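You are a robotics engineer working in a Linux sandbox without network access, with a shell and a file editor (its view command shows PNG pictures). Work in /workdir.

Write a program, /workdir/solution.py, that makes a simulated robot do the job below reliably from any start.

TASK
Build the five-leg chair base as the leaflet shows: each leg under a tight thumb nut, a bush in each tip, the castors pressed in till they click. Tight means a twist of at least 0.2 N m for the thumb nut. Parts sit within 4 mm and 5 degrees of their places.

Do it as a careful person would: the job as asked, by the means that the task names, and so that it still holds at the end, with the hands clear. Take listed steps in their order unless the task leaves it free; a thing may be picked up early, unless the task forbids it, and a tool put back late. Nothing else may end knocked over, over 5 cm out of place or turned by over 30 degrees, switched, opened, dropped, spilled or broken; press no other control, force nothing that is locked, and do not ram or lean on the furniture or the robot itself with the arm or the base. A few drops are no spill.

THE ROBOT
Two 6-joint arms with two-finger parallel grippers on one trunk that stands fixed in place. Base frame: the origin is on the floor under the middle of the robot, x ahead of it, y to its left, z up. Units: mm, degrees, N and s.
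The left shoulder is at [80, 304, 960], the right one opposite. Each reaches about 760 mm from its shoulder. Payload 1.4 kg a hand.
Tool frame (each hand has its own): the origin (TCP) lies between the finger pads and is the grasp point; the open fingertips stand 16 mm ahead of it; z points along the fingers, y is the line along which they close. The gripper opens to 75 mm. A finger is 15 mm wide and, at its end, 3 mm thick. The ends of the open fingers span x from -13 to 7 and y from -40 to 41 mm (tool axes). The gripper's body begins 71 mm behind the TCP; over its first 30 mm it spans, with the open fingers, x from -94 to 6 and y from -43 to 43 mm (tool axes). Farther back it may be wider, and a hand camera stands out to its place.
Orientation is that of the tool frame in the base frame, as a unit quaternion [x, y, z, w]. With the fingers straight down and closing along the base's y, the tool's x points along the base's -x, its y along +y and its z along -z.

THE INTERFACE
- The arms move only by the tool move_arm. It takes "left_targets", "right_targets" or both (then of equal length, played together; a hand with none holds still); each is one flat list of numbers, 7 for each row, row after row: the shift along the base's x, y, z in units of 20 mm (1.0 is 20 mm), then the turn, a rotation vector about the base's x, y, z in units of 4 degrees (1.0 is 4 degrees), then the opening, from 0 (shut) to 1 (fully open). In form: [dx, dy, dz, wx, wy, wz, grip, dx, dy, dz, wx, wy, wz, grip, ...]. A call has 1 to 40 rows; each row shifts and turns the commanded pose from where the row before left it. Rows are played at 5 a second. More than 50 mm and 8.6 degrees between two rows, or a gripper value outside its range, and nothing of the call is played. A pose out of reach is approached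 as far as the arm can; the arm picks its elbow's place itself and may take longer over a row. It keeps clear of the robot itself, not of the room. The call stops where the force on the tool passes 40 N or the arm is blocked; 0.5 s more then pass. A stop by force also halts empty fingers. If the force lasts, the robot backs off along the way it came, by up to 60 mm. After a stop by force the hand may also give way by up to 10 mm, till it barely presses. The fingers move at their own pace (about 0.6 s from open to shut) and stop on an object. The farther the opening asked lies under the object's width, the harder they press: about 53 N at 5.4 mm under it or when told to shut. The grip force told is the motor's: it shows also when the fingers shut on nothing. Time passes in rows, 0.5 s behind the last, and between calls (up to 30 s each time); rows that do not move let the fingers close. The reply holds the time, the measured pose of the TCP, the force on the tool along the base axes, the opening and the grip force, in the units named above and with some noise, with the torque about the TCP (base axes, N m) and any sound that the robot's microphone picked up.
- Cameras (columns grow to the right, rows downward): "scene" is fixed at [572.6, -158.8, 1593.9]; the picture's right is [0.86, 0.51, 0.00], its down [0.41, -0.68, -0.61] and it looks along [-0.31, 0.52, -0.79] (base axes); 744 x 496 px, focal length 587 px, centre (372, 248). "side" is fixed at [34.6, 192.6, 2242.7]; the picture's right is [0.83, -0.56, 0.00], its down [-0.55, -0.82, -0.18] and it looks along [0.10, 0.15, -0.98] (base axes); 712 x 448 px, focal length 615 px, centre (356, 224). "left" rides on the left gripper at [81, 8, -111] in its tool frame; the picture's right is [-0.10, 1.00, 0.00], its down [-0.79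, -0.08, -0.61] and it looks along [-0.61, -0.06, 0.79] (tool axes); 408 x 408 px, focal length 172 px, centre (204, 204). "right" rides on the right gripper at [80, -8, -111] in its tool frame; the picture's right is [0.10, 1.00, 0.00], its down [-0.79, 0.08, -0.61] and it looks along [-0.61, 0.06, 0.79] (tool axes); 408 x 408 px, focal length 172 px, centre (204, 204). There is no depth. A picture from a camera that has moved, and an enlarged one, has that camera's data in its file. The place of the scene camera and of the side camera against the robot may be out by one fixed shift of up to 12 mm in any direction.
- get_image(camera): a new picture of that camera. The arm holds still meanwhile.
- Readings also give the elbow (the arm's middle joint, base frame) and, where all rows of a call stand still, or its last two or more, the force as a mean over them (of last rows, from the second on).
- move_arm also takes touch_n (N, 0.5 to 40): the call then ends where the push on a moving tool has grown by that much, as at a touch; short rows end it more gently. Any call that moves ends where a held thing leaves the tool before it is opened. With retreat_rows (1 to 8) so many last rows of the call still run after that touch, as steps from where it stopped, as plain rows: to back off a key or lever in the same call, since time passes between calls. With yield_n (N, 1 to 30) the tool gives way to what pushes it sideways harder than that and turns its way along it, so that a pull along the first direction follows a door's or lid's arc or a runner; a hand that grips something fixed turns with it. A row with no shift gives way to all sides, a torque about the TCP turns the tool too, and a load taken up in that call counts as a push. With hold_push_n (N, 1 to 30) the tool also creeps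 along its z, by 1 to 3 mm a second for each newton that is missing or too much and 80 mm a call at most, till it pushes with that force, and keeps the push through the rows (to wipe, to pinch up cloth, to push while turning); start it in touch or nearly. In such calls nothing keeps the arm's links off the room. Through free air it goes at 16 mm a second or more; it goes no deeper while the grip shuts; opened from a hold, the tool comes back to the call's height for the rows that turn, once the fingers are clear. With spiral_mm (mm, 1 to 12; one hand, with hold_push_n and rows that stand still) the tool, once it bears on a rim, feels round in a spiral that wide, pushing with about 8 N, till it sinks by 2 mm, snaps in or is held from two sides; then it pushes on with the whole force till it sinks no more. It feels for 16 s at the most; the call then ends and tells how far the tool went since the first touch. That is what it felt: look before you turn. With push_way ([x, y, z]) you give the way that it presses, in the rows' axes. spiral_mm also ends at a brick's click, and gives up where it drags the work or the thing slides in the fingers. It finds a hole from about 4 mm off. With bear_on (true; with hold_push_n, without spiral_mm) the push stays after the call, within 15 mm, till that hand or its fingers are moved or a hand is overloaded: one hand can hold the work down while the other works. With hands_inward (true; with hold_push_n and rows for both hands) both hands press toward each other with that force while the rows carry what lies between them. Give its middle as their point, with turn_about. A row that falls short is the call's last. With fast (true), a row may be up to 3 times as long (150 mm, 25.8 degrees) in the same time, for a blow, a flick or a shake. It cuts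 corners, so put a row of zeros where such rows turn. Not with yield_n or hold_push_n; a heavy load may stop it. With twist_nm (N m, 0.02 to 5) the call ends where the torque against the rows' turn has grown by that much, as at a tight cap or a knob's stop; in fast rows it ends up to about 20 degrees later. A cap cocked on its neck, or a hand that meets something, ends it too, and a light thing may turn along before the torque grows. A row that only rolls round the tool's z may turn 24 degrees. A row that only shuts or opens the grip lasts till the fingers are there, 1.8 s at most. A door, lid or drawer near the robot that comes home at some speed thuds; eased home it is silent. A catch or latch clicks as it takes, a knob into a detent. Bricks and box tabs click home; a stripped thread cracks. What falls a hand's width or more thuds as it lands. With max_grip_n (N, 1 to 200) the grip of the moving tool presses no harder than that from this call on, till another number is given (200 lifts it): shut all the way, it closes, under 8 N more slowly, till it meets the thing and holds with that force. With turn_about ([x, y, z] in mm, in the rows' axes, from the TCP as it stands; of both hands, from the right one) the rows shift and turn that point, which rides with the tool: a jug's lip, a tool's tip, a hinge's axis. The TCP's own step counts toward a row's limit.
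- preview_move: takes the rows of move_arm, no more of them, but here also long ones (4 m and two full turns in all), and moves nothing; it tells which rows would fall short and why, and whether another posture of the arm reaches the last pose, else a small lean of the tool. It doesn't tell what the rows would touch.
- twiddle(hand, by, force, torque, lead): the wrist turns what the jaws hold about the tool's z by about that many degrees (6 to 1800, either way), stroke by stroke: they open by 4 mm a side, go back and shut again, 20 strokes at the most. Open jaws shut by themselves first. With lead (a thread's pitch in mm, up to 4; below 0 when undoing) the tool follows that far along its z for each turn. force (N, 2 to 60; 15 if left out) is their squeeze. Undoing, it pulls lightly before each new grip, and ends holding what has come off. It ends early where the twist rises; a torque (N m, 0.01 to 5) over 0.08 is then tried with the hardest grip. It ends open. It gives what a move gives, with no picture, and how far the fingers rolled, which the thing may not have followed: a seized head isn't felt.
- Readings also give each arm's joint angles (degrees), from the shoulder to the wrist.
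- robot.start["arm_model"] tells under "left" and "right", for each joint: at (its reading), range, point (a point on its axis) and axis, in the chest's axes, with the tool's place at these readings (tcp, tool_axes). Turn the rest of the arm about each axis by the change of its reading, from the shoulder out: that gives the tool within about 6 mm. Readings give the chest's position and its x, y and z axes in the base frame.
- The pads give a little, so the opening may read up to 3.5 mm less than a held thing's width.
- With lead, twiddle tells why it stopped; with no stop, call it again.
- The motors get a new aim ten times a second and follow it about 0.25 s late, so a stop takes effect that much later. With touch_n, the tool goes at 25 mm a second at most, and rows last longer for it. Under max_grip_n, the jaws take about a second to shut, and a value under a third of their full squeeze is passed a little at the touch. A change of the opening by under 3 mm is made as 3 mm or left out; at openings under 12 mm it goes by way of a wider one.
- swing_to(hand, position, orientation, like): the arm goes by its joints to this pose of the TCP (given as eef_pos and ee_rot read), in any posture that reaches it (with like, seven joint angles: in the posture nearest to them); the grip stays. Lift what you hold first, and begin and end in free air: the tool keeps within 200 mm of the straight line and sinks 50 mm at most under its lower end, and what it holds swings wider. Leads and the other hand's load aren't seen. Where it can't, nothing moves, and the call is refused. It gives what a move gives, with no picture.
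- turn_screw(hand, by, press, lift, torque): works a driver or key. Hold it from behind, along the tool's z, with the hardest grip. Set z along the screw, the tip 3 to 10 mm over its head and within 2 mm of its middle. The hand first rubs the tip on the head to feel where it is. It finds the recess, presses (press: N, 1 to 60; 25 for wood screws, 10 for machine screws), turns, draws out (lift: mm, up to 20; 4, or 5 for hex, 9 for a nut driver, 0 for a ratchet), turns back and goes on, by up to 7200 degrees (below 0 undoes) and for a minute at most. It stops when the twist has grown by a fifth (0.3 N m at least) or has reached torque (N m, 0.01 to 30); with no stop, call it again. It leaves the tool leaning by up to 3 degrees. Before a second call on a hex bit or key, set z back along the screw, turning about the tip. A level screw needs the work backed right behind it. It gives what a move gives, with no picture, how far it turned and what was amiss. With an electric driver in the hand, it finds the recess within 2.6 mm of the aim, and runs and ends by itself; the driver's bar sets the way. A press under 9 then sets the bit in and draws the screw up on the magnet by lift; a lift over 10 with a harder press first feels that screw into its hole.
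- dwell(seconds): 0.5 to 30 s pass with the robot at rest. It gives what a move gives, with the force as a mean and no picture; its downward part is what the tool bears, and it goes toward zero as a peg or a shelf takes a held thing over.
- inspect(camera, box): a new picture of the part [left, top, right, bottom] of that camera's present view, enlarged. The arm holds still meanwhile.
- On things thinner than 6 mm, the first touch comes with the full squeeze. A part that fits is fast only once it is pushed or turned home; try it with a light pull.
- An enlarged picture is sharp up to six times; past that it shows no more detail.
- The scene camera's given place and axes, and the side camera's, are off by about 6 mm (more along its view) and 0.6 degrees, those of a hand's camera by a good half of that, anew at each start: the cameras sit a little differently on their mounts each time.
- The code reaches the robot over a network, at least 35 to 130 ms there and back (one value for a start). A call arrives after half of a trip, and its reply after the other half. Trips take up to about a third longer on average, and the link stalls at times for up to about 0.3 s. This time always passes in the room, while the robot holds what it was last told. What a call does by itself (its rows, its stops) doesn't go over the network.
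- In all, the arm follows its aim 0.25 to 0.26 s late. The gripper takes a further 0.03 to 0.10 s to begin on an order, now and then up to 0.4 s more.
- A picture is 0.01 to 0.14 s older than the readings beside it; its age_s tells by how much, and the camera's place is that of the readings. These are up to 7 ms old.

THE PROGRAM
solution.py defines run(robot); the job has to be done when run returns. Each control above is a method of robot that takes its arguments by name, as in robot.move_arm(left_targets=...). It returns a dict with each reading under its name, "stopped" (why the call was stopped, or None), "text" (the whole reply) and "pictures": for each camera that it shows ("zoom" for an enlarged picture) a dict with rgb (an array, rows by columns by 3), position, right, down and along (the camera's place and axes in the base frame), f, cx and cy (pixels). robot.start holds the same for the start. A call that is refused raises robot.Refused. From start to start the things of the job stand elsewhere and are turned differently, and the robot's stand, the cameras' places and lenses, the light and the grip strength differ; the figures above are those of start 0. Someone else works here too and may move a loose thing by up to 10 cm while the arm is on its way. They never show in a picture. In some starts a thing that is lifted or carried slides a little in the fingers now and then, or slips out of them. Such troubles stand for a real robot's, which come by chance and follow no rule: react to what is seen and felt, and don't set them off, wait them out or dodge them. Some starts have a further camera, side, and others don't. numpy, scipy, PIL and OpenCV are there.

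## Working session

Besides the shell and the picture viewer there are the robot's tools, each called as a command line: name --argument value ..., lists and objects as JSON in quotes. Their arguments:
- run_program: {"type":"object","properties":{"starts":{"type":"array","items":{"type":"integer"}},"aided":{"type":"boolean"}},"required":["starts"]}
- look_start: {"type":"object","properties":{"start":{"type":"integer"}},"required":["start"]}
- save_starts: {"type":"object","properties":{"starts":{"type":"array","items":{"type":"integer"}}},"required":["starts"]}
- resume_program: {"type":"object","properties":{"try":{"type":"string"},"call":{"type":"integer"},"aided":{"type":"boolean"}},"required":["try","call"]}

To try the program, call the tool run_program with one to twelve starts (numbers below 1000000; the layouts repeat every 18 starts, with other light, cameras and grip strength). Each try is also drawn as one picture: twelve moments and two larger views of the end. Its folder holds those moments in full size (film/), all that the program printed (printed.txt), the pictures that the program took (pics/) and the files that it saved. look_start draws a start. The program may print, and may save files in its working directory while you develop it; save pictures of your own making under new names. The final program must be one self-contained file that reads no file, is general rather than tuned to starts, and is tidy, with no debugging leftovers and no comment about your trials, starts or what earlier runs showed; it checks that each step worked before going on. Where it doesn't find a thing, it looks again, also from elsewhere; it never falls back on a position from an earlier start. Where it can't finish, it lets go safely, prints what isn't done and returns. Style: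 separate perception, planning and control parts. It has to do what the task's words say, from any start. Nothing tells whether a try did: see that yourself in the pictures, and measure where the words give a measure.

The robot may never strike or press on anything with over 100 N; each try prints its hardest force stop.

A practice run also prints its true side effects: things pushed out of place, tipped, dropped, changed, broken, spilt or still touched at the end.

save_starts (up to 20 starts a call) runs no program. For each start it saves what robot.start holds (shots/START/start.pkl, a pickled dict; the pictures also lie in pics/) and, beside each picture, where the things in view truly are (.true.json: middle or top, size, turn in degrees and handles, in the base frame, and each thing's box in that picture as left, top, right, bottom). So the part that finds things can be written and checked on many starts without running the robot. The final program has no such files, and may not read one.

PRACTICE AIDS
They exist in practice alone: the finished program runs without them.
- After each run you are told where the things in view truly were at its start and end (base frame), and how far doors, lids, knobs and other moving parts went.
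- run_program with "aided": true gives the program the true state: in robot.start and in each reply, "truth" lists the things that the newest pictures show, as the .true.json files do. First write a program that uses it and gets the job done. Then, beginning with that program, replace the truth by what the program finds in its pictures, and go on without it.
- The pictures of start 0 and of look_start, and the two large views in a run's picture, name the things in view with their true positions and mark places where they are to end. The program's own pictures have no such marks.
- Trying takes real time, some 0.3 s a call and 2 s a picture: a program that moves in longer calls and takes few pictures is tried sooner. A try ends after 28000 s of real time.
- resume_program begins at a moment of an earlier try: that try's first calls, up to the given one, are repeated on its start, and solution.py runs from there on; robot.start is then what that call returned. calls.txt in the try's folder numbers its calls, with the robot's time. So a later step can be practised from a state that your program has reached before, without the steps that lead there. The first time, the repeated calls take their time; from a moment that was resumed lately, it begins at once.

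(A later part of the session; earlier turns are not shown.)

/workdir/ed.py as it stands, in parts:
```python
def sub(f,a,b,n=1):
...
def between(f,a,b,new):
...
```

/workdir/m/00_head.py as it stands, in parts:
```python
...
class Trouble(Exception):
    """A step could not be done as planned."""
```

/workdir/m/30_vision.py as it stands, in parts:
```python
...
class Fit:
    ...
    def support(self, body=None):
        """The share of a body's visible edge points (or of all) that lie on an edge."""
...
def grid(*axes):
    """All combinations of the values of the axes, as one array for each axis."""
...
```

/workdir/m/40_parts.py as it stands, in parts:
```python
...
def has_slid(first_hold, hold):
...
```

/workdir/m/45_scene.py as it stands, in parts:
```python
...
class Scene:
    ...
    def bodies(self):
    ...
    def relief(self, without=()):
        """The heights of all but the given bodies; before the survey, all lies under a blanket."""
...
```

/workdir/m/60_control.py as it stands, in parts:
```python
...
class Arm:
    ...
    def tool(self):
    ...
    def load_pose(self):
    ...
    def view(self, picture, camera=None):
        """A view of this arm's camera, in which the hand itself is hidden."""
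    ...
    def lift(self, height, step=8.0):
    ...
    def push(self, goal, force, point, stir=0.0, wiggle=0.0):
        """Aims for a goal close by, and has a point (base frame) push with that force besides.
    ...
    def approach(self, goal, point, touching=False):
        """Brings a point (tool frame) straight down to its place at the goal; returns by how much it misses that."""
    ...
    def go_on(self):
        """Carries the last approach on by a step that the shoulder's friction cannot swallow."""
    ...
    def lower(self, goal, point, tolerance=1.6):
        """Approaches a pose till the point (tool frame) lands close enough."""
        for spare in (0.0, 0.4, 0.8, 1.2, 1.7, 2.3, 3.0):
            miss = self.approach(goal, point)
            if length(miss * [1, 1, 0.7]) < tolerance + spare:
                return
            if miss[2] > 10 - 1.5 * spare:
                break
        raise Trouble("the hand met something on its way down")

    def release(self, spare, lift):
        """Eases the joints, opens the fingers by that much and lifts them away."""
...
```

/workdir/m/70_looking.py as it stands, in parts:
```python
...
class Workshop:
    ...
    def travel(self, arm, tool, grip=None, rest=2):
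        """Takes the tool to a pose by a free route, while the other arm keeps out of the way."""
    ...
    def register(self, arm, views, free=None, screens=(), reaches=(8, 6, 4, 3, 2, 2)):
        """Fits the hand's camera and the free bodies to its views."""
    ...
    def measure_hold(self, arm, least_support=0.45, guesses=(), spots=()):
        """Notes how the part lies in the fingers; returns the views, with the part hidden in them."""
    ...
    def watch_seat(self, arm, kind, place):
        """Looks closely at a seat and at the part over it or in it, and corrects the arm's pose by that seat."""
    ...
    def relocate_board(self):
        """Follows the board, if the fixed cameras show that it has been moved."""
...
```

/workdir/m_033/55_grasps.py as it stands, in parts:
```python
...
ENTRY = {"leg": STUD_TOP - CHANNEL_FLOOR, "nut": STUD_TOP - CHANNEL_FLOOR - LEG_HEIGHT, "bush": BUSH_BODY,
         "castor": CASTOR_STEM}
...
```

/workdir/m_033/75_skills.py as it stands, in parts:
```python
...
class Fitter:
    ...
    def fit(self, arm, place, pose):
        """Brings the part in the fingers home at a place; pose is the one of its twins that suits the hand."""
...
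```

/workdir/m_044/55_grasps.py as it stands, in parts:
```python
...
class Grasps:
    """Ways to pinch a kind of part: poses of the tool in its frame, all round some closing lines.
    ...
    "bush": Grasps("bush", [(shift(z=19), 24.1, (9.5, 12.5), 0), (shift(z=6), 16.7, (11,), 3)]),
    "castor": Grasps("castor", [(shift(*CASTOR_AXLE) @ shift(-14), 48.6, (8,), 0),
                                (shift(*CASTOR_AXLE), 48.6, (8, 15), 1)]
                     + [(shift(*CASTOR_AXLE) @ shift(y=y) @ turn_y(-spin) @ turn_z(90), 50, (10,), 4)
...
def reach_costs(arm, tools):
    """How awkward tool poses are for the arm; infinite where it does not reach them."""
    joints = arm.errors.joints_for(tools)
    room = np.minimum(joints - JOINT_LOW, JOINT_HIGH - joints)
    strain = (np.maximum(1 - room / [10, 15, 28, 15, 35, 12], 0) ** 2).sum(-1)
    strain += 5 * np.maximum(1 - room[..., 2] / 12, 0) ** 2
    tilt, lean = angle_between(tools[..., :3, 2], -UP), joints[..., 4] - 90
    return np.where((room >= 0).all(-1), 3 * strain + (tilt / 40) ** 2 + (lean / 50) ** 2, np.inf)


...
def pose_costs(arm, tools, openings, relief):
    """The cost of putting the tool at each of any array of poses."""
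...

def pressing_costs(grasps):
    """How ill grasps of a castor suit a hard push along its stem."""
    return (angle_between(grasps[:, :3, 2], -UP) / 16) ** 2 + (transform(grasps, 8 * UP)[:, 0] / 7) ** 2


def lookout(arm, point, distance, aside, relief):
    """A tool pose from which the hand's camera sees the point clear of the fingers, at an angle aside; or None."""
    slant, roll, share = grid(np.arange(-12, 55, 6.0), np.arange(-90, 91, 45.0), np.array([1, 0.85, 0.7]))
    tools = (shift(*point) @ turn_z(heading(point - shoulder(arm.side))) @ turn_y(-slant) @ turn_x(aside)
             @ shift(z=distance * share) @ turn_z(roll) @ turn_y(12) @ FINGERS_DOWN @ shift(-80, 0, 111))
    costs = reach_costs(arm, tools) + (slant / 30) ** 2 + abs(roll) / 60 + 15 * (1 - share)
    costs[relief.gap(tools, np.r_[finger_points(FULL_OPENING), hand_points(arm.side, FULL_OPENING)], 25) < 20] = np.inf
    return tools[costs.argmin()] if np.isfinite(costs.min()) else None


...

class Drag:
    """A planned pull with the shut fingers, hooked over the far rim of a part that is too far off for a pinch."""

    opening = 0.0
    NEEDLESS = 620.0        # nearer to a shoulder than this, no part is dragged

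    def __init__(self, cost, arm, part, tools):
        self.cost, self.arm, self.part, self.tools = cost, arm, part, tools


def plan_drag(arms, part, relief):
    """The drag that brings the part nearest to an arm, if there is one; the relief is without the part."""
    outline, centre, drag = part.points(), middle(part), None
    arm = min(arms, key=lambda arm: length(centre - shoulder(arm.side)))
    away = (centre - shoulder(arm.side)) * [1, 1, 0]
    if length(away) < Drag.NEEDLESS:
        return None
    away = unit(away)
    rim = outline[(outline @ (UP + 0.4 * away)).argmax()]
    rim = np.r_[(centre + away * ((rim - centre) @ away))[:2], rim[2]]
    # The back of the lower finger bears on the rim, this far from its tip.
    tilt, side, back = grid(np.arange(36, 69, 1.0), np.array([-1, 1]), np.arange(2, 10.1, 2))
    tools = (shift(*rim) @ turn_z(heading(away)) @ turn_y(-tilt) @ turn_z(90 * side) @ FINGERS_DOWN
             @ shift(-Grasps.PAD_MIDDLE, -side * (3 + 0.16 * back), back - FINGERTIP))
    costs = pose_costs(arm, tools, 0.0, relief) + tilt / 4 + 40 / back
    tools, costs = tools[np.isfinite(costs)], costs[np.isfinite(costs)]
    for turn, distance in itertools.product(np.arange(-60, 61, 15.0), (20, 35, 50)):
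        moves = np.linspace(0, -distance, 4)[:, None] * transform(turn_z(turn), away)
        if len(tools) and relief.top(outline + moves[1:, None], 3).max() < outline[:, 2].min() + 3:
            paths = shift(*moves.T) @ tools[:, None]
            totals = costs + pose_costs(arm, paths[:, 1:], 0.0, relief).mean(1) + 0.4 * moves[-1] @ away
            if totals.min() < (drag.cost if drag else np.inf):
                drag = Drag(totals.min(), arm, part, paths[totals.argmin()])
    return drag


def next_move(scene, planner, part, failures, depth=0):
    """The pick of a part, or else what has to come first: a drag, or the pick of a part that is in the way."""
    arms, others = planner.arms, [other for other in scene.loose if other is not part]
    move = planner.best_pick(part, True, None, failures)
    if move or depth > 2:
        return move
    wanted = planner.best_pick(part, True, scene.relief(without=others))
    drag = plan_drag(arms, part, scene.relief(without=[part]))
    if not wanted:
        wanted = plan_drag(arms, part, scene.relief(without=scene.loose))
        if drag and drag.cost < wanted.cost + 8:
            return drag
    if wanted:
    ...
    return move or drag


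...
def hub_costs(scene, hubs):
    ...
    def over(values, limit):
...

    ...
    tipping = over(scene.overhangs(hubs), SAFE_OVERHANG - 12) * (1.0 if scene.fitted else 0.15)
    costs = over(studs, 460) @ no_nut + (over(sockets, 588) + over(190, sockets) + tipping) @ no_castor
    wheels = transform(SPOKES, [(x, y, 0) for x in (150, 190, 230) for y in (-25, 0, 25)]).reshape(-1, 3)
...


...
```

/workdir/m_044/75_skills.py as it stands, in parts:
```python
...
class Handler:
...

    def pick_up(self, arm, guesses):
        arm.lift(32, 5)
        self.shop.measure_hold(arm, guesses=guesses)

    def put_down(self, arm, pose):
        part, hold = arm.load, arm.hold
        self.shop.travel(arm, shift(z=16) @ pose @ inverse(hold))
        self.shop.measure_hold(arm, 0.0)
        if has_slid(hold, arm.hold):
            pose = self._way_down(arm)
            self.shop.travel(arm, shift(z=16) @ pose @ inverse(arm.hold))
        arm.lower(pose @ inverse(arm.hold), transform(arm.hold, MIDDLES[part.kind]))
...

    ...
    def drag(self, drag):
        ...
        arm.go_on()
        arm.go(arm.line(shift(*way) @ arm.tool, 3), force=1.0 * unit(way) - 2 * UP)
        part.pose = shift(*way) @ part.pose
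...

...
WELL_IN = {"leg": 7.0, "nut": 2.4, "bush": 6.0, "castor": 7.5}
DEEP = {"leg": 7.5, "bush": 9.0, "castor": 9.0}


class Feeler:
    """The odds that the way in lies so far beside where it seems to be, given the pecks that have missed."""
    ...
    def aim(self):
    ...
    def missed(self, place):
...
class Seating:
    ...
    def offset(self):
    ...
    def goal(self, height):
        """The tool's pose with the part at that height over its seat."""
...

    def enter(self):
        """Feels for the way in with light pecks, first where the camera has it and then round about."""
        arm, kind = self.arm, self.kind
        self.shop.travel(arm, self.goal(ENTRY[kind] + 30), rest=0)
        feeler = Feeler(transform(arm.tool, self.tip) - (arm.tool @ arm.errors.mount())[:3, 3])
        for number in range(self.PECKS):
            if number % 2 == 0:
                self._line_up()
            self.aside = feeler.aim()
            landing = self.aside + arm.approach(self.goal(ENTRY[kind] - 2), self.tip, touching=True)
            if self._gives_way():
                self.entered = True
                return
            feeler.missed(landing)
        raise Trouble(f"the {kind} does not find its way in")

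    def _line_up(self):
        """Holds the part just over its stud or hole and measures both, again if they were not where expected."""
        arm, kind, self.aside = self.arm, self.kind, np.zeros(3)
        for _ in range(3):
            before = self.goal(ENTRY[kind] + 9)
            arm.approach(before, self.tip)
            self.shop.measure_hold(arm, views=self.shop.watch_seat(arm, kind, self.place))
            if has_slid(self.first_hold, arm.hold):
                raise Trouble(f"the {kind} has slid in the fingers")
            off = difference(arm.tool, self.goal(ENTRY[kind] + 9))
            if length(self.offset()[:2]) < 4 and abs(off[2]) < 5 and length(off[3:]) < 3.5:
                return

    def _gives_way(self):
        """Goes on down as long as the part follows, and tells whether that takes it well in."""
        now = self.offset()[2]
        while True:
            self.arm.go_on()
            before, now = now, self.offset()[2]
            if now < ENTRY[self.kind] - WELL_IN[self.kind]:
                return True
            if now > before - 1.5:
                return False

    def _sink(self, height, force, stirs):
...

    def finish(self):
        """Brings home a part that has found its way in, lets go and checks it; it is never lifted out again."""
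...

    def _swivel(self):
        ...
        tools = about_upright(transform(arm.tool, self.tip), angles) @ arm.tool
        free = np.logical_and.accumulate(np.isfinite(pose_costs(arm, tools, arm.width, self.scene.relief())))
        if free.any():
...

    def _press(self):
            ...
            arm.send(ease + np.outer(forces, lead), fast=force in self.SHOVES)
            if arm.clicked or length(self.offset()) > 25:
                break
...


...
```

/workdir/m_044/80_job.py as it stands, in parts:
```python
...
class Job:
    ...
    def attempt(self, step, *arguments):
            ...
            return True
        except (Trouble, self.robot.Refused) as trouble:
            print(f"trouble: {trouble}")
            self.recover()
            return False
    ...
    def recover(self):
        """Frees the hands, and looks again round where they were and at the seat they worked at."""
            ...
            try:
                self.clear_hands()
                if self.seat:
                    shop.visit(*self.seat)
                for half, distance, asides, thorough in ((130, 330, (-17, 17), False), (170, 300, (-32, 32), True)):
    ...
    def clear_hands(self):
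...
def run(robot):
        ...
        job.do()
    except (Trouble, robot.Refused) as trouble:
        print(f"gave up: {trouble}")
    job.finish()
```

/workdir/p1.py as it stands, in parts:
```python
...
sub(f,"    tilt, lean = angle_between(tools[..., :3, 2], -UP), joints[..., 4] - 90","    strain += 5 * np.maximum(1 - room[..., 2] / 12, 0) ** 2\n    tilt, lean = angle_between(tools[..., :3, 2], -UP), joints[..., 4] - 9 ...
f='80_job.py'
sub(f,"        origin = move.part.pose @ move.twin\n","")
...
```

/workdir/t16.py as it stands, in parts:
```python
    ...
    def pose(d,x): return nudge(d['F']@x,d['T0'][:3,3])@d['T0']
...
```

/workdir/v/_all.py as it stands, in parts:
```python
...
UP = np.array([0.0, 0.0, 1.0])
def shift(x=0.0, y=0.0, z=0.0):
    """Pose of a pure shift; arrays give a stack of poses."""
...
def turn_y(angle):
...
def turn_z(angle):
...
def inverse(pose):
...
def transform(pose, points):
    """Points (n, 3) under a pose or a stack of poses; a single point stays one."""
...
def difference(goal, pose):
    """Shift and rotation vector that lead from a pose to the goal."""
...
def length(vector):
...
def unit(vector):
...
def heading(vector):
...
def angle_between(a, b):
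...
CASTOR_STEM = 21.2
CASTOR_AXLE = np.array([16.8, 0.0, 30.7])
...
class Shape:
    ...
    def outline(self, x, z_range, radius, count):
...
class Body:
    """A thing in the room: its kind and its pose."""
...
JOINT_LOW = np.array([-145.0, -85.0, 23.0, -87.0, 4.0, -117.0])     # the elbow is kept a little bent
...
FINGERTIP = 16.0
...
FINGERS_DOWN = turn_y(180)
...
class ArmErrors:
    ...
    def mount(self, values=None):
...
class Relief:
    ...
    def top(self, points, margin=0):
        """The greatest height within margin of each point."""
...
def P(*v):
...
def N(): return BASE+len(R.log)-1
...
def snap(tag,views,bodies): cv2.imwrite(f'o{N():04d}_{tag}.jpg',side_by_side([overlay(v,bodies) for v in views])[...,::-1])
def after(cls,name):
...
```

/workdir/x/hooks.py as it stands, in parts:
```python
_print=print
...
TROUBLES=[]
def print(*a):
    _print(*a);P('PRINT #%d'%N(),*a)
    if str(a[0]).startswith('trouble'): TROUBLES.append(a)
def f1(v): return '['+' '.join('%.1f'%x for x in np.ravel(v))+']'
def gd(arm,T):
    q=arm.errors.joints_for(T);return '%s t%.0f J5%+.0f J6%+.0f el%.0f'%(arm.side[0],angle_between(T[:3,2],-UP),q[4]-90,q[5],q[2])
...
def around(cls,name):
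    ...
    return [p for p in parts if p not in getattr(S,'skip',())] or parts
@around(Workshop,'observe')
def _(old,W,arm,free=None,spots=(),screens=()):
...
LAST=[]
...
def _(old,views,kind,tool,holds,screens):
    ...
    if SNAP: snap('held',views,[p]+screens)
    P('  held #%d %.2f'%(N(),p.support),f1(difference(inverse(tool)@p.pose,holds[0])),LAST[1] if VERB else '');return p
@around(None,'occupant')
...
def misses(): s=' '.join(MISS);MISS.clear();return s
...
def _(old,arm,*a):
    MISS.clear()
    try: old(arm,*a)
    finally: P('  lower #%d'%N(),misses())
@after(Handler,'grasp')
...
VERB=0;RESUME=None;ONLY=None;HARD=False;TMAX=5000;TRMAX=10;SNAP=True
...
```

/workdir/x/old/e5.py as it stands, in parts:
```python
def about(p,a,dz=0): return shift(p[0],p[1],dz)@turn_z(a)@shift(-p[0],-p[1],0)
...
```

```bash
cd /workdir; cat m/00_head.py; grep -n "JOINT_LOW\|JOINT_HIGH\|STRETCHED\|FINGERTIP" m/*.py | head -30; cat m/50_space.py; sed -n 1,140p m/20_models.py
```

```text
"""Builds the five-leg chair base: legs, thumb nuts, bushes, castors.

Lengths are in mm and angles in degrees. A pose is a 4 x 4 matrix in the base
frame. The file has these parts: geometry, models, perception, planning,
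control and the job itself.
"""
import collections
import contextlib
import copy
import functools
import itertools

import cv2
import numpy as np
from scipy.spatial.transform import Rotation


class Trouble(Exception):
    """A step could not be done as planned."""

m/20_models.py:264:JOINT_LOW = np.array([-145.0, -85.0, 23.0, -87.0, 4.0, -117.0])     # the elbow is kept a little bent
m/20_models.py:265:JOINT_HIGH = np.array([145.0, 116.0, 172.0, 87.0, 176.0, 117.0])
m/20_models.py:266:STRETCHED = 36.0            # with the elbow straighter than this, friction reads as a large force
m/20_models.py:269:FINGERTIP = 16.0
m/20_models.py:318:    too_straight = np.maximum(JOINT_LOW[2] - joints[..., 2:3], 0)
m/20_models.py:319:    return np.clip(joints + too_straight * [0, -0.49, 1, -0.51, 0, 0], JOINT_LOW, JOINT_HIGH)
m/50_space.py:61:    elbows = np.minimum(errors.joints_for(tools)[..., 2], min(errors.joints_for(tool)[2], STRETCHED))
m/55_grasps.py:53:    room = np.minimum(joints - JOINT_LOW, JOINT_HIGH - joints)
m/55_grasps.py:299:             @ shift(-Grasps.PAD_MIDDLE, -side * (3 + 0.16 * back), back - FINGERTIP))
m/60_control.py:153:        if stopped and again and self.joints[2] < STRETCHED:
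m/75_skills.py:85:        way, tip = drag.tools[-1, :3, 3] - drag.tools[0, :3, 3], FINGERTIP * UP


# =============================================================================
# Planning: free space and routes
# =============================================================================

class Relief:
    """The height of whatever stands at each place of a grid."""

    CELL, CORNER, SIZE = 2.0, np.array([-400.0, -800.0]), np.array([700, 1000])

    def __init__(self, heights):
        self.heights = np.broadcast_to(np.float32(heights), self.SIZE).copy()
        self._widened = {}

    def _cells(self, points):
        return np.clip(np.round((points[..., :2] - self.CORNER) / self.CELL), 0, self.SIZE - 1).astype(int)

    def plus(self, bodies):
        relief = Relief(self.heights)
        for solid in (solid for body in bodies for solid in body.solids()):
            middle, reach = solid[0][:3, 3], abs(solid[0][:3, :3]) @ solid[1]
            low, high = self._cells(middle - reach), self._cells(middle + reach) + 1
            rows, columns = grid(np.arange(low[0], high[0]), np.arange(low[1], high[1]))
            starts = np.c_[self.CORNER + self.CELL * np.c_[rows, columns], np.zeros(len(rows))]
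            enter, leave = crossing(solid, starts, np.tile(UP, (len(rows), 1)))
            relief.heights[rows, columns] = np.maximum(relief.heights[rows, columns], leave * (leave > enter))
        return relief

    def top(self, points, margin=0):
        """The greatest height within margin of each point."""
        if margin not in self._widened:
            across = 2 * int(margin / self.CELL) + 1
            disc = cv2.getStructuringElement(cv2.MORPH_ELLIPSE, (across, across))
            self._widened[margin] = cv2.dilate(self.heights, disc)
        cells = self._cells(points)
        return self._widened[margin][cells[..., 0], cells[..., 1]]

    def gap(self, poses, points, margin):
        """How far the points, at each of the poses, are above all within margin of them."""
        placed = transform(poses, points)
        return (placed[..., 2] - self.top(placed, margin)).min(-1)


def joint_line(start, goal, step=6.5):
    count = int(abs(goal - start).max() / step) + 1
    return start + np.linspace(0, 1, count + 1)[1:, None] * (goal - start)


def one_way_down(side, joints, point, drop):
    """Turns of the joints, none of them small, that together take a point on the tool straight down by drop."""
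    wanted, freedom = np.array([0.7, 1.7, 1.7, 0.0, 0.0, 1.2]), np.array([0.01, 1, 1, 20, 20, 0.01])
    slopes = jacobian(side, joints, point)[:3]
    return wanted + freedom * (slopes.T @ np.linalg.solve(slopes * freedom @ slopes.T, -drop * UP - slopes @ wanted))


def raised(errors, tool, heights):
    """The poses that high over a tool pose, each drawn in as far as it takes not to stretch the elbow more."""
    inward = unit((shoulder(errors.side) - tool[:3, 3]) * [1, 1, 0])
    tools = shift(z=np.asarray(heights))[..., None, :, :] @ shift(*np.outer(inward, np.arange(0, 60, 1.5))) @ tool
    elbows = np.minimum(errors.joints_for(tools)[..., 2], min(errors.joints_for(tool)[2], STRETCHED))
    return np.take_along_axis(tools, elbows.argmax(-1)[..., None, None, None], -3)[..., 0, :, :]


def plan_route(errors, start, goal, points, relief):
    """Joint readings that take the hand (its points, tool frame) up, across and down, no higher than needed."""
    def rise(joints, height):
        tool = errors.links(joints)[-1]
        lift = height - transform(tool, points)[:, 2].min()
        if lift < 3:
            return joints[None]
        lifts = np.linspace(0, lift, int(lift / 22) + 2)[1:]
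        return np.r_[[joints], within_limits(errors.joints_for(raised(errors, tool, lifts)))]

    for height in relief.heights.min() + np.arange(40, 320, 20):
        up, down = rise(start, height), rise(goal, height)[::-1]
        for via in (down[0], np.r_[up[-1, 0], down[0, 1:]], np.r_[down[0, 0], up[-1, 1:]]):
            dense = np.r_[joint_line(up[-1], via, 2), joint_line(via, down[0], 2)]
            if relief.gap(errors.links(dense)[-1], points, 20).min() > 14:
                return np.r_[up[1:], joint_line(up[-1], via), joint_line(via, down[0]), down[1:]]
    raise Trouble("there is no free way for the arm")


def hand_pose(side, reach, swing, height, roll=0.0, tilt=0.0, tilt_way=0.0):
    """A tool pose by its place round the shoulder; the fingers tilt outward, or tilt_way from that."""
    foot = shoulder(side) * [1, 1, 0]
    return (shift(*foot) @ turn_z(swing) @ shift(reach, 0, height) @ turn_z(tilt_way) @ turn_y(-tilt)
            @ turn_z(roll - tilt_way) @ FINGERS_DOWN)

# =============================================================================
# Models of the parts
# =============================================================================

BOARD_HALF = np.array([205.0, 450.0])
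BOARD_THICKNESS = 9.0
RACK_HEIGHT = 25.0
RACK_HOLES = [(-165.0 + 76 * k, -380.0, RACK_HEIGHT) for k in range(5)]
PEGS = [(-165.0 + 76 * k, -310.0, 0.0) for k in range(5)]
STUD_RADIUS = 58.0          # from the middle of the hub
STUD_TOP = 60.0
PAD_RADIUS = 185.0
CHANNEL_FLOOR = 26.0
LEG_HEIGHT = 22.0
LEG_HOLE, LEG_SOCKET = -60.7, 69.3
SOCKET_RADIUS = STUD_RADIUS - LEG_HOLE + LEG_SOCKET
NUT_COLLAR, NUT_HEIGHT = 6.0, 16.0
BUSH_BODY, BUSH_HEIGHT = 16.0, 22.0
CASTOR_STEM = 21.2
CASTOR_AXLE = np.array([16.8, 0.0, 30.7])
WHEEL_RADIUS, WHEEL_FACE = 24.9, 24.4


class Shape:
    """Solids of a part, and the edges by which it shows in a picture.

    A solid is a pose, half sizes and a flag: a box, or a cylinder along z.
    An outline is the pair of lines at which the side of a cylinder turns away.
    """

    def __init__(self):
        self.solids, self.outlines = [], []
        self.points, self.tangents = np.zeros((0, 3)), np.zeros((0, 3))
        self.frame = np.eye(4)

    def _edge(self, points, tangents):
        self.points = np.r_[self.points, transform(self.frame, points)]
        self.tangents = np.r_[self.tangents, tangents @ self.frame[:3, :3].T]

    def line(self, start, end, count):
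        start, end = np.array(start, float), np.array(end, float)
        shares = np.linspace(0, 1, count + 2)[1:-1, None]
        self._edge(start + shares * (end - start), np.tile(unit(end - start), (count, 1)))

    def circle(self, x, z, radius, count, arc=(0, 360)):
        angles = np.radians(arc[0] + (np.arange(count) + 0.5) * (arc[1] - arc[0]) / count)
        cos, sin, zero = np.cos(angles), np.sin(angles), np.zeros(count)
        self._edge(np.c_[x + radius * cos, radius * sin, z + zero], np.c_[-sin, cos, zero])

    def circles(self, x, rows):
        """Circles round one axis; a row is a height, a radius and a number of points."""
        for row in rows:
            self.circle(x, *row)

    def outline(self, x, z_range, radius, count):
        for z in np.linspace(*z_range, count + 2)[1:-1]:
            self.outlines.append(np.r_[transform(self.frame, [x, 0, z]), self.frame[:3, 2], radius])

    def block(self, x_range, y_range, z_range):
        low, high = np.array([x_range, y_range, z_range], float).T
        self.solids.append((self.frame @ shift(*(low + high) / 2), (high - low) / 2, False))

    def rod(self, x, z_range, radius):
        half = np.array([radius, radius, (z_range[1] - z_range[0]) / 2])
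        self.solids.append((self.frame @ shift(x, 0, sum(z_range) / 2), half, True))

    def box(self, x_range, y_range, z_range, counts):
        self.block(x_range, y_range, z_range)
        for y, z in itertools.product(y_range, z_range):
            self.line([x_range[0], y, z], [x_range[1], y, z], counts[0])
        for x, z in itertools.product(x_range, z_range):
            self.line([x, y_range[0], z], [x, y_range[1], z], counts[1])
        for x, y in itertools.product(x_range, y_range):
            self.line([x, y, z_range[0]], [x, y, z_range[1]], counts[2])

    def cylinder(self, x, z_range, radius, count, outline_count=3):
        self.rod(x, z_range, radius)
        self.outline(x, z_range, radius, outline_count)
        for z in z_range:
            self.circle(x, z, radius, count)

    def edges(self, eye):
        """Edge points and their tangents as seen from one or many eyes (in the shape's frame)."""
        outlines = np.reshape(self.outlines, (-1, 7))
        centres, axes, radii = outlines[:, :3], outlines[:, 3:6], outlines[:, 6:]
        across = eye[..., None, :] - centres
        across -= axes * (across * axes).sum(-1, keepdims=True)
        cos = np.minimum(radii / np.maximum(length(across), 1e-6)[..., None], 1.0)
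        middle = centres + radii * cos * unit(across)
        aside = radii * np.sqrt(1 - cos ** 2) * np.cross(axes, unit(across))
        fixed = np.broadcast_to(self.points, eye.shape[:-1] + self.points.shape)
        return np.concatenate([fixed, middle + aside, middle - aside], -2), np.r_[self.tangents, axes, axes]


def board_shape():
    """The board with its rack, label and pegs; the origin is the middle of its top."""
    shape = Shape()
    x, y = BOARD_HALF
    shape.box((-x, x), (-y, y), (-BOARD_THICKNESS, 0), (40, 90, 0))
    shape.box((-185, 159), (-395, -365), (0, RACK_HEIGHT), (36, 5, 3))
    shape.block((-202, -186), (320, 440), (-1, 0.1))
    for hole, peg in zip(RACK_HOLES, PEGS):
        shape.frame = shift(*hole)
        shape.circle(0, 0, 5.6, 10)
        shape.frame = shift(*peg)
        shape.cylinder(0, (0, 9), 4.8, 8, 2)
    return shape


def hub_shape():
    """The hub on its star-shaped jig; the origin lies under its middle."""
    shape = Shape()
    for k in range(5):
        shape.frame = turn_z(72 * k)
        shape.block((30, 200), (-22, 22), (4, 15))
        shape.box((172.4, 197.7), (-18.7, 18.7), (15, 25.5), (5, 6, 2))
        shape.block((30, 87.5), (-16.6, 16.6), (15, CHANNEL_FLOOR))
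        for z in (15, CHANNEL_FLOOR):
            shape.line([87.5, -16.6, z], [87.5, 16.6, z], 5)
        for side in (-1, 1):
            shape.block((34, 87.5), sorted((13.1 * side, 16.6 * side)), (CHANNEL_FLOOR, 38))
            for z in (4.3, 15):
                shape.line([50, 21.9 * side, z], [200, 21.9 * side, z], 10)
            shape.line([45, 16.6 * side, 15], [87.5, 16.6 * side, 15], 5)
            shape.line([34, 16.6 * side, 38], [87.5, 16.6 * side, 38], 7)
            shape.line([87.5, 16.6 * side, 15], [87.5, 16.6 * side, 38], 3)
        shape.rod(STUD_RADIUS, (CHANNEL_FLOOR, STUD_TOP - 1), 3.9)
        shape.outline(STUD_RADIUS, (CHANNEL_FLOOR, STUD_TOP - 2), 3.9, 7)
        shape.circle(STUD_RADIUS, STUD_TOP, 2.95, 6)
        shape.circle(0, CHANNEL_FLOOR - 0.3, 46, 3, (22, 50))
    shape.frame = np.eye(4)
    shape.rod(0, (0, 15), 56)
    shape.rod(0, (15, CHANNEL_FLOOR), 46)
    shape.rod(0, (CHANNEL_FLOOR, 47.4), 29.5)
    shape.circles(0, [(47.4, 29.5, 36), (47.4, 25.2, 36)])
    return shape


def leg_shape():
```

```bash
cd /workdir; cat > e1.py <<'EOF'
from ed import *
f='75_skills.py'
between(f,'    def pick_up(self','    def put_down','''    def pick_up(self, arm, guesses):
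        """Lifts the part that has been grasped, unless it is caught, and measures its hold."""
        part, before = arm.load, arm.tool[2, 3]
        arm.lift(36, 5)
        if arm.tool[2, 3] < before + 23:
            self.scene.loose.append(part)
            arm.release(12, 30)
            raise Trouble(f"the {part.kind} does not come up")
        self.shop.measure_hold(arm, guesses=guesses)

''')
sub(f,'''        self.shop.measure_hold(arm, 0.0)
        if has_slid''','''        self.shop.register(arm, self.shop.measure_hold(arm, 0.0)[:1])
        if has_slid''')
sub(f,'force=1.0 * unit(way) - 2 * UP)','force=1.0 * unit(way) - drag.weight * UP)')
sub(f,'''DEEP = {"leg": 7.5, "bush": 9.0, "castor": 9.0}
''','''DEEP = {"leg": 7.5, "bush": 9.0, "castor": 9.0}
# From this height over the rim a part leaves enough of its seat in view.
HOVER = {"leg": 9.0, "nut": 9.0, "bush": 26.0, "castor": 28.0}
''')
between(f,'    def enter(self):','    def finish(self):','''    def enter(self):
        """Feels for the way in with light pecks, first where the camera has it and then round about."""
        arm, kind = self.arm, self.kind
        self.shop.travel(arm, self.goal(ENTRY[kind] + HOVER[kind] + 21), rest=0)
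        feeler = Feeler(transform(arm.tool, self.tip) - (arm.tool @ arm.errors.mount())[:3, 3])
        for number in range(self.PECKS):
            if number % 2 == 0 or kind == "castor":
                self._line_up()
            landing = self._touch_down(feeler.aim())
            if self._gives_way():
                self.entered = True
                return
            feeler.missed(landing)
        raise Trouble(f"the {kind} does not find its way in")

    def _line_up(self):
        """Holds the part over its stud or hole and measures both, again if they were not where expected."""
        arm, kind, self.aside = self.arm, self.kind, np.zeros(3)
        height = ENTRY[kind] + HOVER[kind]
        for _ in range(3):
            arm.approach(self.goal(height), self.tip)
            self.shop.watch_seat(arm, kind, self.place)
            if has_slid(self.first_hold, arm.hold) and not (kind == "castor" and self._is_free(self.goal(0))):
                raise Trouble(f"the {kind} has slid in the fingers")
            off = difference(arm.tool, self.goal(height))
            if length(self.offset()[:2]) < 4 and abs(off[2]) < 5 and length(off[3:]) < 3.5:
                return

    def _is_free(self, tools):
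        return np.isfinite(pose_costs(self.arm, tools, self.arm.width, self.scene.relief()))

    def _touch_down(self, aside):
        """Brings the tip down to the rim, that far beside the middle; returns where it has truly come."""
        if self.kind != "castor":
            self.aside = aside
            return aside + self.arm.approach(self.goal(ENTRY[self.kind] - 2), self.tip, touching=True)
        # A stem that meets the rim swings away from the axle, so it had better land on the axle's side.
        self.aside = aside + 0.7 * self.arm.load_pose[:3, 0] * [1, 1, 0]
        return aside + self.arm.lower(self.goal(CASTOR_STEM + 2), self.tip, 1.2)

    def _gives_way(self):
        """Goes on down as long as the part follows, and tells whether that takes it well in."""
        arm, rim, now = self.arm, ENTRY[self.kind], self.offset()[2]
        while True:
            arm.go_on()
            if self.kind == "castor" and self.offset()[2] < rim - 2:
                self.shop.measure_hold(arm, 0.0)
                if angle_between(arm.load_pose[:3, 2], UP) > 7 or length(self.offset()[:2]) > 6:
                    return False
            before, now = now, self.offset()[2]
            if now < rim - WELL_IN[self.kind]:
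                return True
            if now > before - 1.5:
                return False

    def _sink(self, height, force, stirs):
        """Pushes the part gently down to that height, stirring harder each time it catches; returns its height."""
        catches, now = 0, self.offset()[2]
        while now > height and catches <= stirs:
            stir, wiggle = catches * (2.0 if self.kind == "leg" else 1.2), min(1.2 + 0.8 * catches, 3)
            self.arm.push(self.goal(max(now - 5, -1)), -(force + catches) * UP, transform(self.arm.tool, self.tip),
                          stir, wiggle)
            before, now = now, self.offset()[2]
            if now > before - 1:
                catches += 1 if now > DEEP[self.kind] else stirs + 1
        return now

''')
sub(f,"np.logical_and.accumulate(np.isfinite(pose_costs(arm, tools, arm.width, self.scene.relief())))","np.logical_and.accumulate(self._is_free(tools))")
sub(f,"if arm.clicked or length(self.offset()) > 25:","if arm.clicked or length(self.offset()[:2]) > 7:")
f='60_control.py'
sub(f,'''        """Approaches a pose till the point (tool frame) lands close enough."""''','''        """Approaches a pose till the point (tool frame) lands close enough; returns by how much it misses."""''')
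sub(f,'''tolerance + spare:
                return
''','''tolerance + spare:
                return miss
''')
f='55_grasps.py'
sub(f,'''    strain += 5 * np.maximum(1 - room[..., 2] / 12, 0) ** 2
    tilt, lean = angle_between(tools[..., :3, 2], -UP), joints[..., 4] - 90
    return np.where((room >= 0).all(-1), 3 * strain + (tilt / 40) ** 2 + (lean / 50) ** 2, np.inf)
''','''    tilt, lean, elbow = angle_between(tools[..., :3, 2], -UP), joints[..., 4] - 90, joints[..., 2]
    stretch = 20 * np.maximum(1 - (elbow - JOINT_LOW[2]) / 30, 0) ** 2.5 + np.maximum(elbow - 135, 0) / 3
    return np.where((room >= 0).all(-1), 3 * strain + stretch + (tilt / 40) ** 2 + (lean / 50) ** 2, np.inf)
''')
sub(f,'''[(shift(*CASTOR_AXLE) @ shift(-14), 48.6, (8,), 0),
                                (shift(*CASTOR_AXLE), 48.6, (8, 15), 1)]''','''[(shift(*CASTOR_AXLE), 48.6, (8, 15), 0),
                                (shift(*CASTOR_AXLE) @ shift(-14), 48.6, (8,), 1)]''')
between(f,'def pressing_costs','def lookout','''def pressing_costs(grasps):
    """How ill grasps of a castor suit a hard push along its stem; off the axle, the wheels roll out of the pinch."""
    levers = (transform(grasps, 8 * UP) - CASTOR_AXLE)[:, [0, 2]]
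    return (angle_between(grasps[:, :3, 2], -UP) / 16) ** 2 + (length(levers) / 4.5) ** 2


''')
sub(f,'over(sockets, 588) + over(190, sockets)','over(sockets, 565) + over(205, sockets)')
between(f,'class Drag:','def plan_drag','''class Drag:
    """A planned pull with the shut fingers on a part that is too far off for a pinch; they bear on it with weight."""

    opening = 0.0
    NEEDLESS = 620.0        # nearer to a shoulder than this, no part is dragged

    def __init__(self, cost, arm, part, tools, weight):
        self.cost, self.arm, self.part, self.tools, self.weight = cost, arm, part, tools, weight


''')
between(f,'    # The back of the lower finger','def next_move','''    # The back of the lower finger hooks over the far rim; where that is out of reach, the tip bears short of it.
    tilt, side, past = grid(np.arange(36, 69, 1.0), np.array([-1, 1]), np.r_[2:11:2, -3:-16:-3])
    back, short = np.maximum(past, 0), np.maximum(-past, 0)
    tools = (shift(*rim) @ turn_z(heading(away)) @ shift(-short) @ turn_y(-tilt) @ turn_z(90 * side) @ FINGERS_DOWN
             @ shift(-Grasps.PAD_MIDDLE, -side * (3 + 0.16 * back), back - FINGERTIP))
    costs = pose_costs(arm, tools, 0.0, relief) + tilt / 4 + np.where(short, 25 + short, 40 / past)
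    tools, weights, costs = (values[np.isfinite(costs)] for values in (tools, np.where(short, 4, 2), costs))
    for turn, distance in itertools.product(np.arange(-60, 61, 15.0), (20, 35, 50)):
        moves = np.linspace(0, -distance, 4)[:, None] * transform(turn_z(turn), away)
        if len(tools) and relief.top(outline + moves[1:, None], 3).max() < outline[:, 2].min() + 3:
            paths = shift(*moves.T) @ tools[:, None]
            totals = costs + pose_costs(arm, paths[:, 1:], 0.0, relief).mean(1) + 0.4 * moves[-1] @ away
            if totals.min() < (drag.cost if drag else np.inf):
                drag = Drag(totals.min(), arm, part, paths[totals.argmin()], weights[totals.argmin()])
    return drag


''')
f='80_job.py'
sub(f,'''        except (Trouble, self.robot.Refused) as trouble:
            print(f"trouble: {trouble}")
            self.recover()''','''        except Exception as trouble:
            print(f"trouble: {trouble}")
            self.recover()''')
sub(f,'''                self.clear_hands()
                if self.seat:''','''                self.clear_hands()
                shop.relocate_board()
                if self.seat:''')
sub(f,'''                return
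            except (Trouble, self.robot.Refused) as trouble:''','''                return
            except Exception as trouble:''')
sub(f,'''    except (Trouble, robot.Refused) as trouble:
        print(f"gave up''','''    except Exception as trouble:
        print(f"gave up''')
f='/workdir/x/hooks.py'
between(f,"@around(Workshop,'observe')","LAST=[]",'''@around(Workshop,'register')
def _(old,W,arm,views,free=None,*a,**k):
    b={x:x.pose for x in(free or{})};t=arm.tool;fit=old(W,arm,views,free,*a,**k)
    LAST[:]=[views,'cam%s '%f1(difference(arm.tool,t))+' '.join('%s %.2f%s'%(x.kind,fit.support(x),f1(difference(x.pose,p)[[0,1,2,5]])) for x,p in b.items())]
    return fit
@after(Workshop,'observe')
def _(views,W,arm,*a,**k):
    if SNAP: snap('obs',views,W.scene.bodies())
@around(Workshop,'_fit_bearers')
def _(old,W,arm,views,kind,place,screens):
    t=arm.tool;fit=old(W,arm,views,kind,place,screens)
    if arm.load:
        if SNAP: snap('seat',views,W.scene.bodies()+[Body(kind,arm.load_pose)])
        P('  seat #%d'%N(),place,'corr',f1(difference(arm.tool,t)[:3]),'off',f1(W.scene.offset(kind,place,arm.load_pose)),LAST[1])
    return fit
@after(Scene,'move_board')
def _(r,S,pose): P('BOARD MOVED',f1(pose[:3,3]))
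''')
sub(f,"if str(a[0]).startswith('trouble'): TROUBLES.append(a)","""if str(a[0]).startswith('trouble'):
        TROUBLES.append(a)
        if not isinstance(sys.exc_info()[1],(Trouble,R.Refused)): P(traceback.format_exc());_print('CRASH')""")
sub(f,"    try: old(arm,*a)\n    finally: P('  lower","    try: return old(arm,*a)\n    finally: P('  lower")
sub(f,",f1(difference(inverse(tool)@p.pose,holds[0])),LAST[1] if VERB else '');return p",",f1(difference(inverse(tool)@p.pose,holds[0])),'tilt%.0f'%angle_between(p.pose[:3,2],UP));return p")
EOF
python e1.py; python build.py; awk 'length>120{print FILENAME": "FNR}' m/*.py; grep -n "go_on\|def _gives" m/*.py | head; grep -h "!!" runs/044_*/out.txt | grep -v heard | awk '{print $4,$5,$6,$7,$8,$9}' | sort | uniq -c; grep -c "stopped\|was stop" runs/044_*/out.txt
```

```text
m/60_control.py:199:    def go_on(self):
m/75_skills.py:94:        arm.go_on()
m/75_skills.py:222:    def _gives_way(self):
m/75_skills.py:226:            arm.go_on()
      1 stopped (left hand): the force on
      1 stopped in row 10 (left hand):
      1 stopped in row 11 (left hand):
      1 stopped in row 14 (left hand):
      1 stopped in row 15 (left hand):
      2 stopped in row 3 (left hand):
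     10 stopped in row 4 (left hand):
      2 stopped in row 5 (left hand):
      9 stopped in row 6 (left hand):
     24 stopped in row 7 (left hand):
      8 stopped in row 8 (left hand):
      2 stopped in row 9 (left hand):
      1 stopped in row 9 (right hand):
runs/044_start57/out.txt:8
runs/044_start59/out.txt:11
runs/044_start60/out.txt:9
runs/044_start61/out.txt:17
runs/044_start64/out.txt:6
runs/044_start68/out.txt:22
```

```bash
cd /workdir; python -c "import pyflakes" ; python tr.py 044_start68 1490-1600 | cut -c1-170 | head -60
```

```text
CK 1495 t3170 cpu850
MOVE Pick castor [ 728 -211  763] t47 143/0.81 c34 r t51 J5-29 J6-44 el41 op67
  recheck #1499 True 0.63 [2.7 -5.2 -11.9 -68.7 -151.5 67.2]
  grasp w66.6/48.6 replan
CK 1499 t3184 cpu854
MOVE Pick castor [ 498 -171  801] t97 125/0.76 c41 l t57 J5+47 J6+38 el43 op67
  recheck #1503 True 0.80 [-0.7 -0.1 -0 0.3 -0.3 -0.6]
  lower #1504 [0.4 1 -1.3]
  grasp w49.6/48.6 [0.9 0 -1.1 0 0.1 0]
  held #1508 0.76 [0.2 -0.9 -2.4 1.1 -0.5 -3.2]
  dest None [352. 566. 769.] t15 l t56 J5-54 J6+83 el121
  held #1512 0.72 [-1.8 -0.5 0.5 0.5 -2.2 -0.4]
  lower #1514 [-0.9 -1.4 -5.3] [-1.3 0.4 -2]
  recheck #1519 True 0.76 [28.6 -32.1 -4.9 -12.7 -27.5 -13.9]
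CK 1519 t3232 cpu859
MOVE Pick castor [350 551 772] t45 160/0.76 c11 l t15 J5-13 J6+94 el112 op67
  recheck #1522 True 0.94 [2 1.1 1.4 0.3 -2.7 0.9]
  lower #1524 [-1.8 -1 -1.4] [0.6 0.3 0.7]
  grasp w48.3/48.6 [-0.7 0 1.5 0 0 0]
  held #1528 0.92 [-0.4 -0 -1.1 -0 0.1 0.2]
  dest 0 [625. 101. 799.] t0 l t30 J5-8 J6-20 el45
  held #1533 0.96 [-0.1 0.1 -0.1 -0.1 0.3 0]
  held #1537 0.93 [1.2 -0 -2.8 0 5.3 -0]
PRINT #1541 trouble: the bush does not show under the castor
  held #1546 0.95 [1.3 0 -2.8 -0.1 5 -0]
  dest None [311. 543. 763.] t47 l t7 J5+0 J6+9 el90
  held #1549 0.94 [-0.4 -0.1 0.4 0.1 0.3 -0.1]
  lower #1550 [-0 0.6 0.6]
  recheck #1555 True 0.93 [0.5 -0.6 -0.2 0.1 -0.3 -0.2]
  occupant #1558 castor 0 0.17 NOT [0.4 -0.2 -1 -0.6 0.2 -108.8]
  occupant #1561 castor 0 0.12 NOT [-0.1 -0.1 9.3 -0.2 -0.2 113.6]
  occupant #1564 bush 0 0.86 home [-0.2 0.5 0.6 -0.6 0 -0]
survey #1573 1 missing [0, 0, 0, 0] weak ['castor [ 729 -211  760] t89 143/0.63']
CK 1573 t3330 cpu867
MOVE Pick castor [329 572 772] t47 189/0.93 c16 l t17 J5-2 J6+7 el73 op67
  recheck #1576 True 0.94 [-0 -0.8 0.3 0.1 -0.2 0.1]
  lower #1577 [-1.4 0.1 0.5]
  grasp w48.3/48.6 [-0.7 0 1.4 0 -0.3 0]
  held #1581 0.98 [0.2 -0.2 -0.5 0.1 0.1 0.1]
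  dest 0 [625. 100. 799.] t0 l t30 J5+0 J6-5 el47
  held #1586 0.97 [-0.3 0.1 -0.1 -0 0 -0]
  held #1590 0.95 [-0 0 -0.1 0 -0.3 0]
  !! move_arm #1591 stopped in row 14 (left hand): the force on the tool passed its limit at 40 N (the readings are from after the stop); the commanded pose is now the me
  held #1596 0.93 [4.9 0.1 -19.8 -0.2 34.9 0.1]
PRINT #1596 trouble: the castor has slid in the fingers
  !! move_arm #1599 stopped in row 4 (left hand): the force on the tool passed its limit at 40 N (the readings are from after the stop); the commanded pose is now the mea
  !! move_arm #1601 stopped in row 7 (left hand): the force on the tool passed its limit at 40 N (the readings are from after the stop); the commanded pose is now the mea
PRINT #1602 trouble: the left arm was stopped in row 7 (left hand): the force on the tool passed its limit at 40 N (the readings are from after the stop); the commanded p
  !! move_arm #1605 stopped in row 6 (left hand): the force on the tool passed its limit at 40 N (the readings are from after the stop); the commanded pose is now the mea
  !! move_arm #1607 stopped in row 4 (left hand): the force on the tool passed its limit at 40 N (the readings are from after the stop); the commanded pose is now the mea
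PRINT #1608 trouble: the left arm was stopped in row 4 (left hand): the force on the tool passed its limit at 40 N (the readings are from after the stop); the commanded p
  !! move_arm #1611 stopped in row 4 (left hand): the force on the tool passed its limit at 40 N (the readings are from after the stop); the commanded pose is now the mea
  !! move_arm #1613 stopped in row 6 (left hand): the force on the tool passed its limit at 40 N (the readings are from after the stop); the commanded pose is now the mea
PRINT #1614 trouble: the left arm was stopped in row 6 (left hand): the force on the tool passed its limit at 40 N (the readings are from after the stop); the commanded p
  !! move_arm #1617 stopped in row 4 (left hand): the force on the tool passed its limit at 40 N (the readings are from after the stop); the commanded pose is now the mea
  !! move_arm #1619 stopped in row 5 (left hand): the force on the tool passed its limit at 40 N (the readings are from after the stop); the commanded pose is now the mea
PRINT #1620 trouble: the left arm was stopped in row 5 (left hand): the force on the tool passed its limit at 40 N (the readings are from after the stop); the commanded p
PRINT #1620 gave up the hands do not get clear
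  !! move_arm #1623 stopped in row 6 (left hand): the force on the tool passed its limit at 40 N (the readings are from after the stop); the commanded pose is now the mea
  !! move_arm #1625 stopped in row 6 (left hand): the force on the tool passed its limit at 40 N (the readings are from after the stop); the commanded pose is now the meaTraceback (most recent call last):
  File "<string>", line 1, in <module>
    import pyflakes
ModuleNotFoundError: No module named 'pyflakes'
```

```bash
cd /workdir; cat jl.py | head -20; python jl.py 044_start68 1587 1612 | cut -c1-200
```

```text
import pickle,sys,numpy as np,glob
np.set_printoptions(precision=1,suppress=True,linewidth=250)
d=glob.glob('runs/'+sys.argv[1]+'*')[0];log=pickle.load(open(d+'/log.pkl','rb'));base=int(sys.argv[4]) if len(sys.argv)>4 else 0
s=sys.argv[5] if len(sys.argv)>5 else 'left'
for n in range(int(sys.argv[2]),int(sys.argv[3])+1):
    name,k,r=log[n-base]
    if 'time_s' not in r or name in('get_image','inspect'): print(n,name);continue
    t=np.reshape(k.get(s+'_targets',np.zeros(7)),(-1,7))
    print(n,len(t),'d',(t[:,:6].sum(0)*[20,20,20,4,4,4]),'p',np.array(r[s+'_eef_pos']),'q',np.array(r[s+'_joint angles']),'F',np.round(r[s+'_contact_force']).astype(int),(r['stopped'] or '')[15:50])
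1587 14 d [ 4.  -3.4  1.8 -0.   0.1  0.4] p [621.5  77.  877.8] q [22.2 63.6  0.  34.4 48.3 90.6 -4.7] F [2 0 2] 
1588 get_image
1589 inspect
1590 inspect
1591 14 d [ 4.7 -1.8  1.7  0.1  0.3  0.1] p [614.4  79.7 846.6] q [22.1 69.6  0.  28.2 53.1 90.3 -4.8] F [-3  1 -4] 14 (left hand): the force on the to
1592 1 d [0. 0. 0. 0. 0. 0.] p [618.1  78.7 851.6] q [22.1 69.2  0.  28.2 52.3 90.2 -4.8] F [ 1  0 -1] 
1593 4 d [13.4 -7.6 63.2 -2.2 -6.8  0.4] p [622.6  76.6 882.5] q [22.2 66.8  0.  27.  53.2 90.7 -4.7] F [ 2  0 -4] 
1594 get_image
1595 inspect
1596 inspect
1597 1 d [0. 0. 0. 0. 0. 0.] p [623.   76.6 881.9] q [22.2 67.3  0.  26.2 53.6 90.6 -4.8] F [ 6 -1  0] 
1598 3 d [ 0.4  0.  -0.6 -0.   0.1 -0.1] p [622.4  77.2 880.8] q [22.1 66.8  0.  27.4 53.  90.6 -4.8] F [-8  4 -2] 
1599 6 d [-7.7  4.7 47.4 -0.6 -1.2 -0.1] p [605.7  85.1 868.5] q [22.  67.1  0.  27.8 57.1 90.5 -4.8] F [ 6 -4 -1] 4 (left hand): the force on the too
1600 1 d [0. 0. 0. 0. 0. 0.] p [602.7  86.4 852.1] q [22.  69.   0.  27.4 57.5 90.5 -4.8] F [12 -4 -1] 
1601 7 d [ 9.3 -4.2 60.9 -2.3 -6.  -0.2] p [595.   88.6 877.3] q [22.1 65.4  0.  28.6 59.9 90.5 -4.8] F [-12   4  -5] 7 (left hand): the force on the too
1602 1 d [0. 0. 0. 0. 0. 0.] p [597.2  87.5 873.8] q [22.1 66.3  0.  27.8 59.6 90.5 -4.8] F [-3  1 -2] 
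1603 1 d [0. 0. 0. 0. 0. 0.] p [596.2  88.1 876.7] q [22.1 66.3  0.  27.2 60.4 90.5 -4.7] F [ 0 -1  0] 
1604 3 d [-1.   0.6  2.9  0.   0.1  0.1] p [593.6  88.9 870.9] q [22.1 66.6  0.  27.6 60.6 90.5 -4.7] F [ 7 -4  0] 
1605 6 d [-9.2  4.7 41.7 -0.3 -0.5 -0.1] p [568.6  99.4 875.2] q [22.1 65.3  0.  28.  67.2 90.4 -4.7] F [10 -5  0] 6 (left hand): the force on the too
1606 1 d [0. 0. 0. 0. 0. 0.] p [571.5  98.5 874.8] q [22.  65.8  0.  27.1 67.  90.4 -4.8] F [ 9 -4  1] 
1607 4 d [ 24.4 -11.8  45.9  -3.1  -8.6   0.5] p [573.4  96.4 876.4] q [22.2 65.5  0.  27.5 66.2 90.5 -4.7] F [ 8 -4 -2] 4 (left hand): the force on the too
1608 1 d [0. 0. 0. 0. 0. 0.] p [574.3  96.1 877.9] q [22.1 65.1  0.  27.9 65.8 90.4 -4.7] F [ 6 -2  0] 
1609 1 d [0. 0. 0. 0. 0. 0.] p [575.1  95.6 883.9] q [22.1 64.3  0.  28.3 65.6 90.4 -4.7] F [-12   5  -2] 
1610 3 d [ 0.8 -0.5  6.  -0.3 -0.7 -0. ] p [573.1  96.8 881. ] q [22.1 65.   0.  27.4 66.6 90.4 -4.7] F [ 8 -2  1] 
1611 6 d [-9.9  5.6 43.2 -0.3 -0.5 -0.1] p [552.4 105.5 868.6] q [22.1 66.3  0.  27.  71.7 90.4 -4.7] F [-6  1 -4] 4 (left hand): the force on the too
1612 1 d [0. 0. 0. 0. 0. 0.] p [558.8 102.3 881.8] q [22.1 63.8  0.  29.2 69.2 90.3 -4.7] F [-12   4  -3] 
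```

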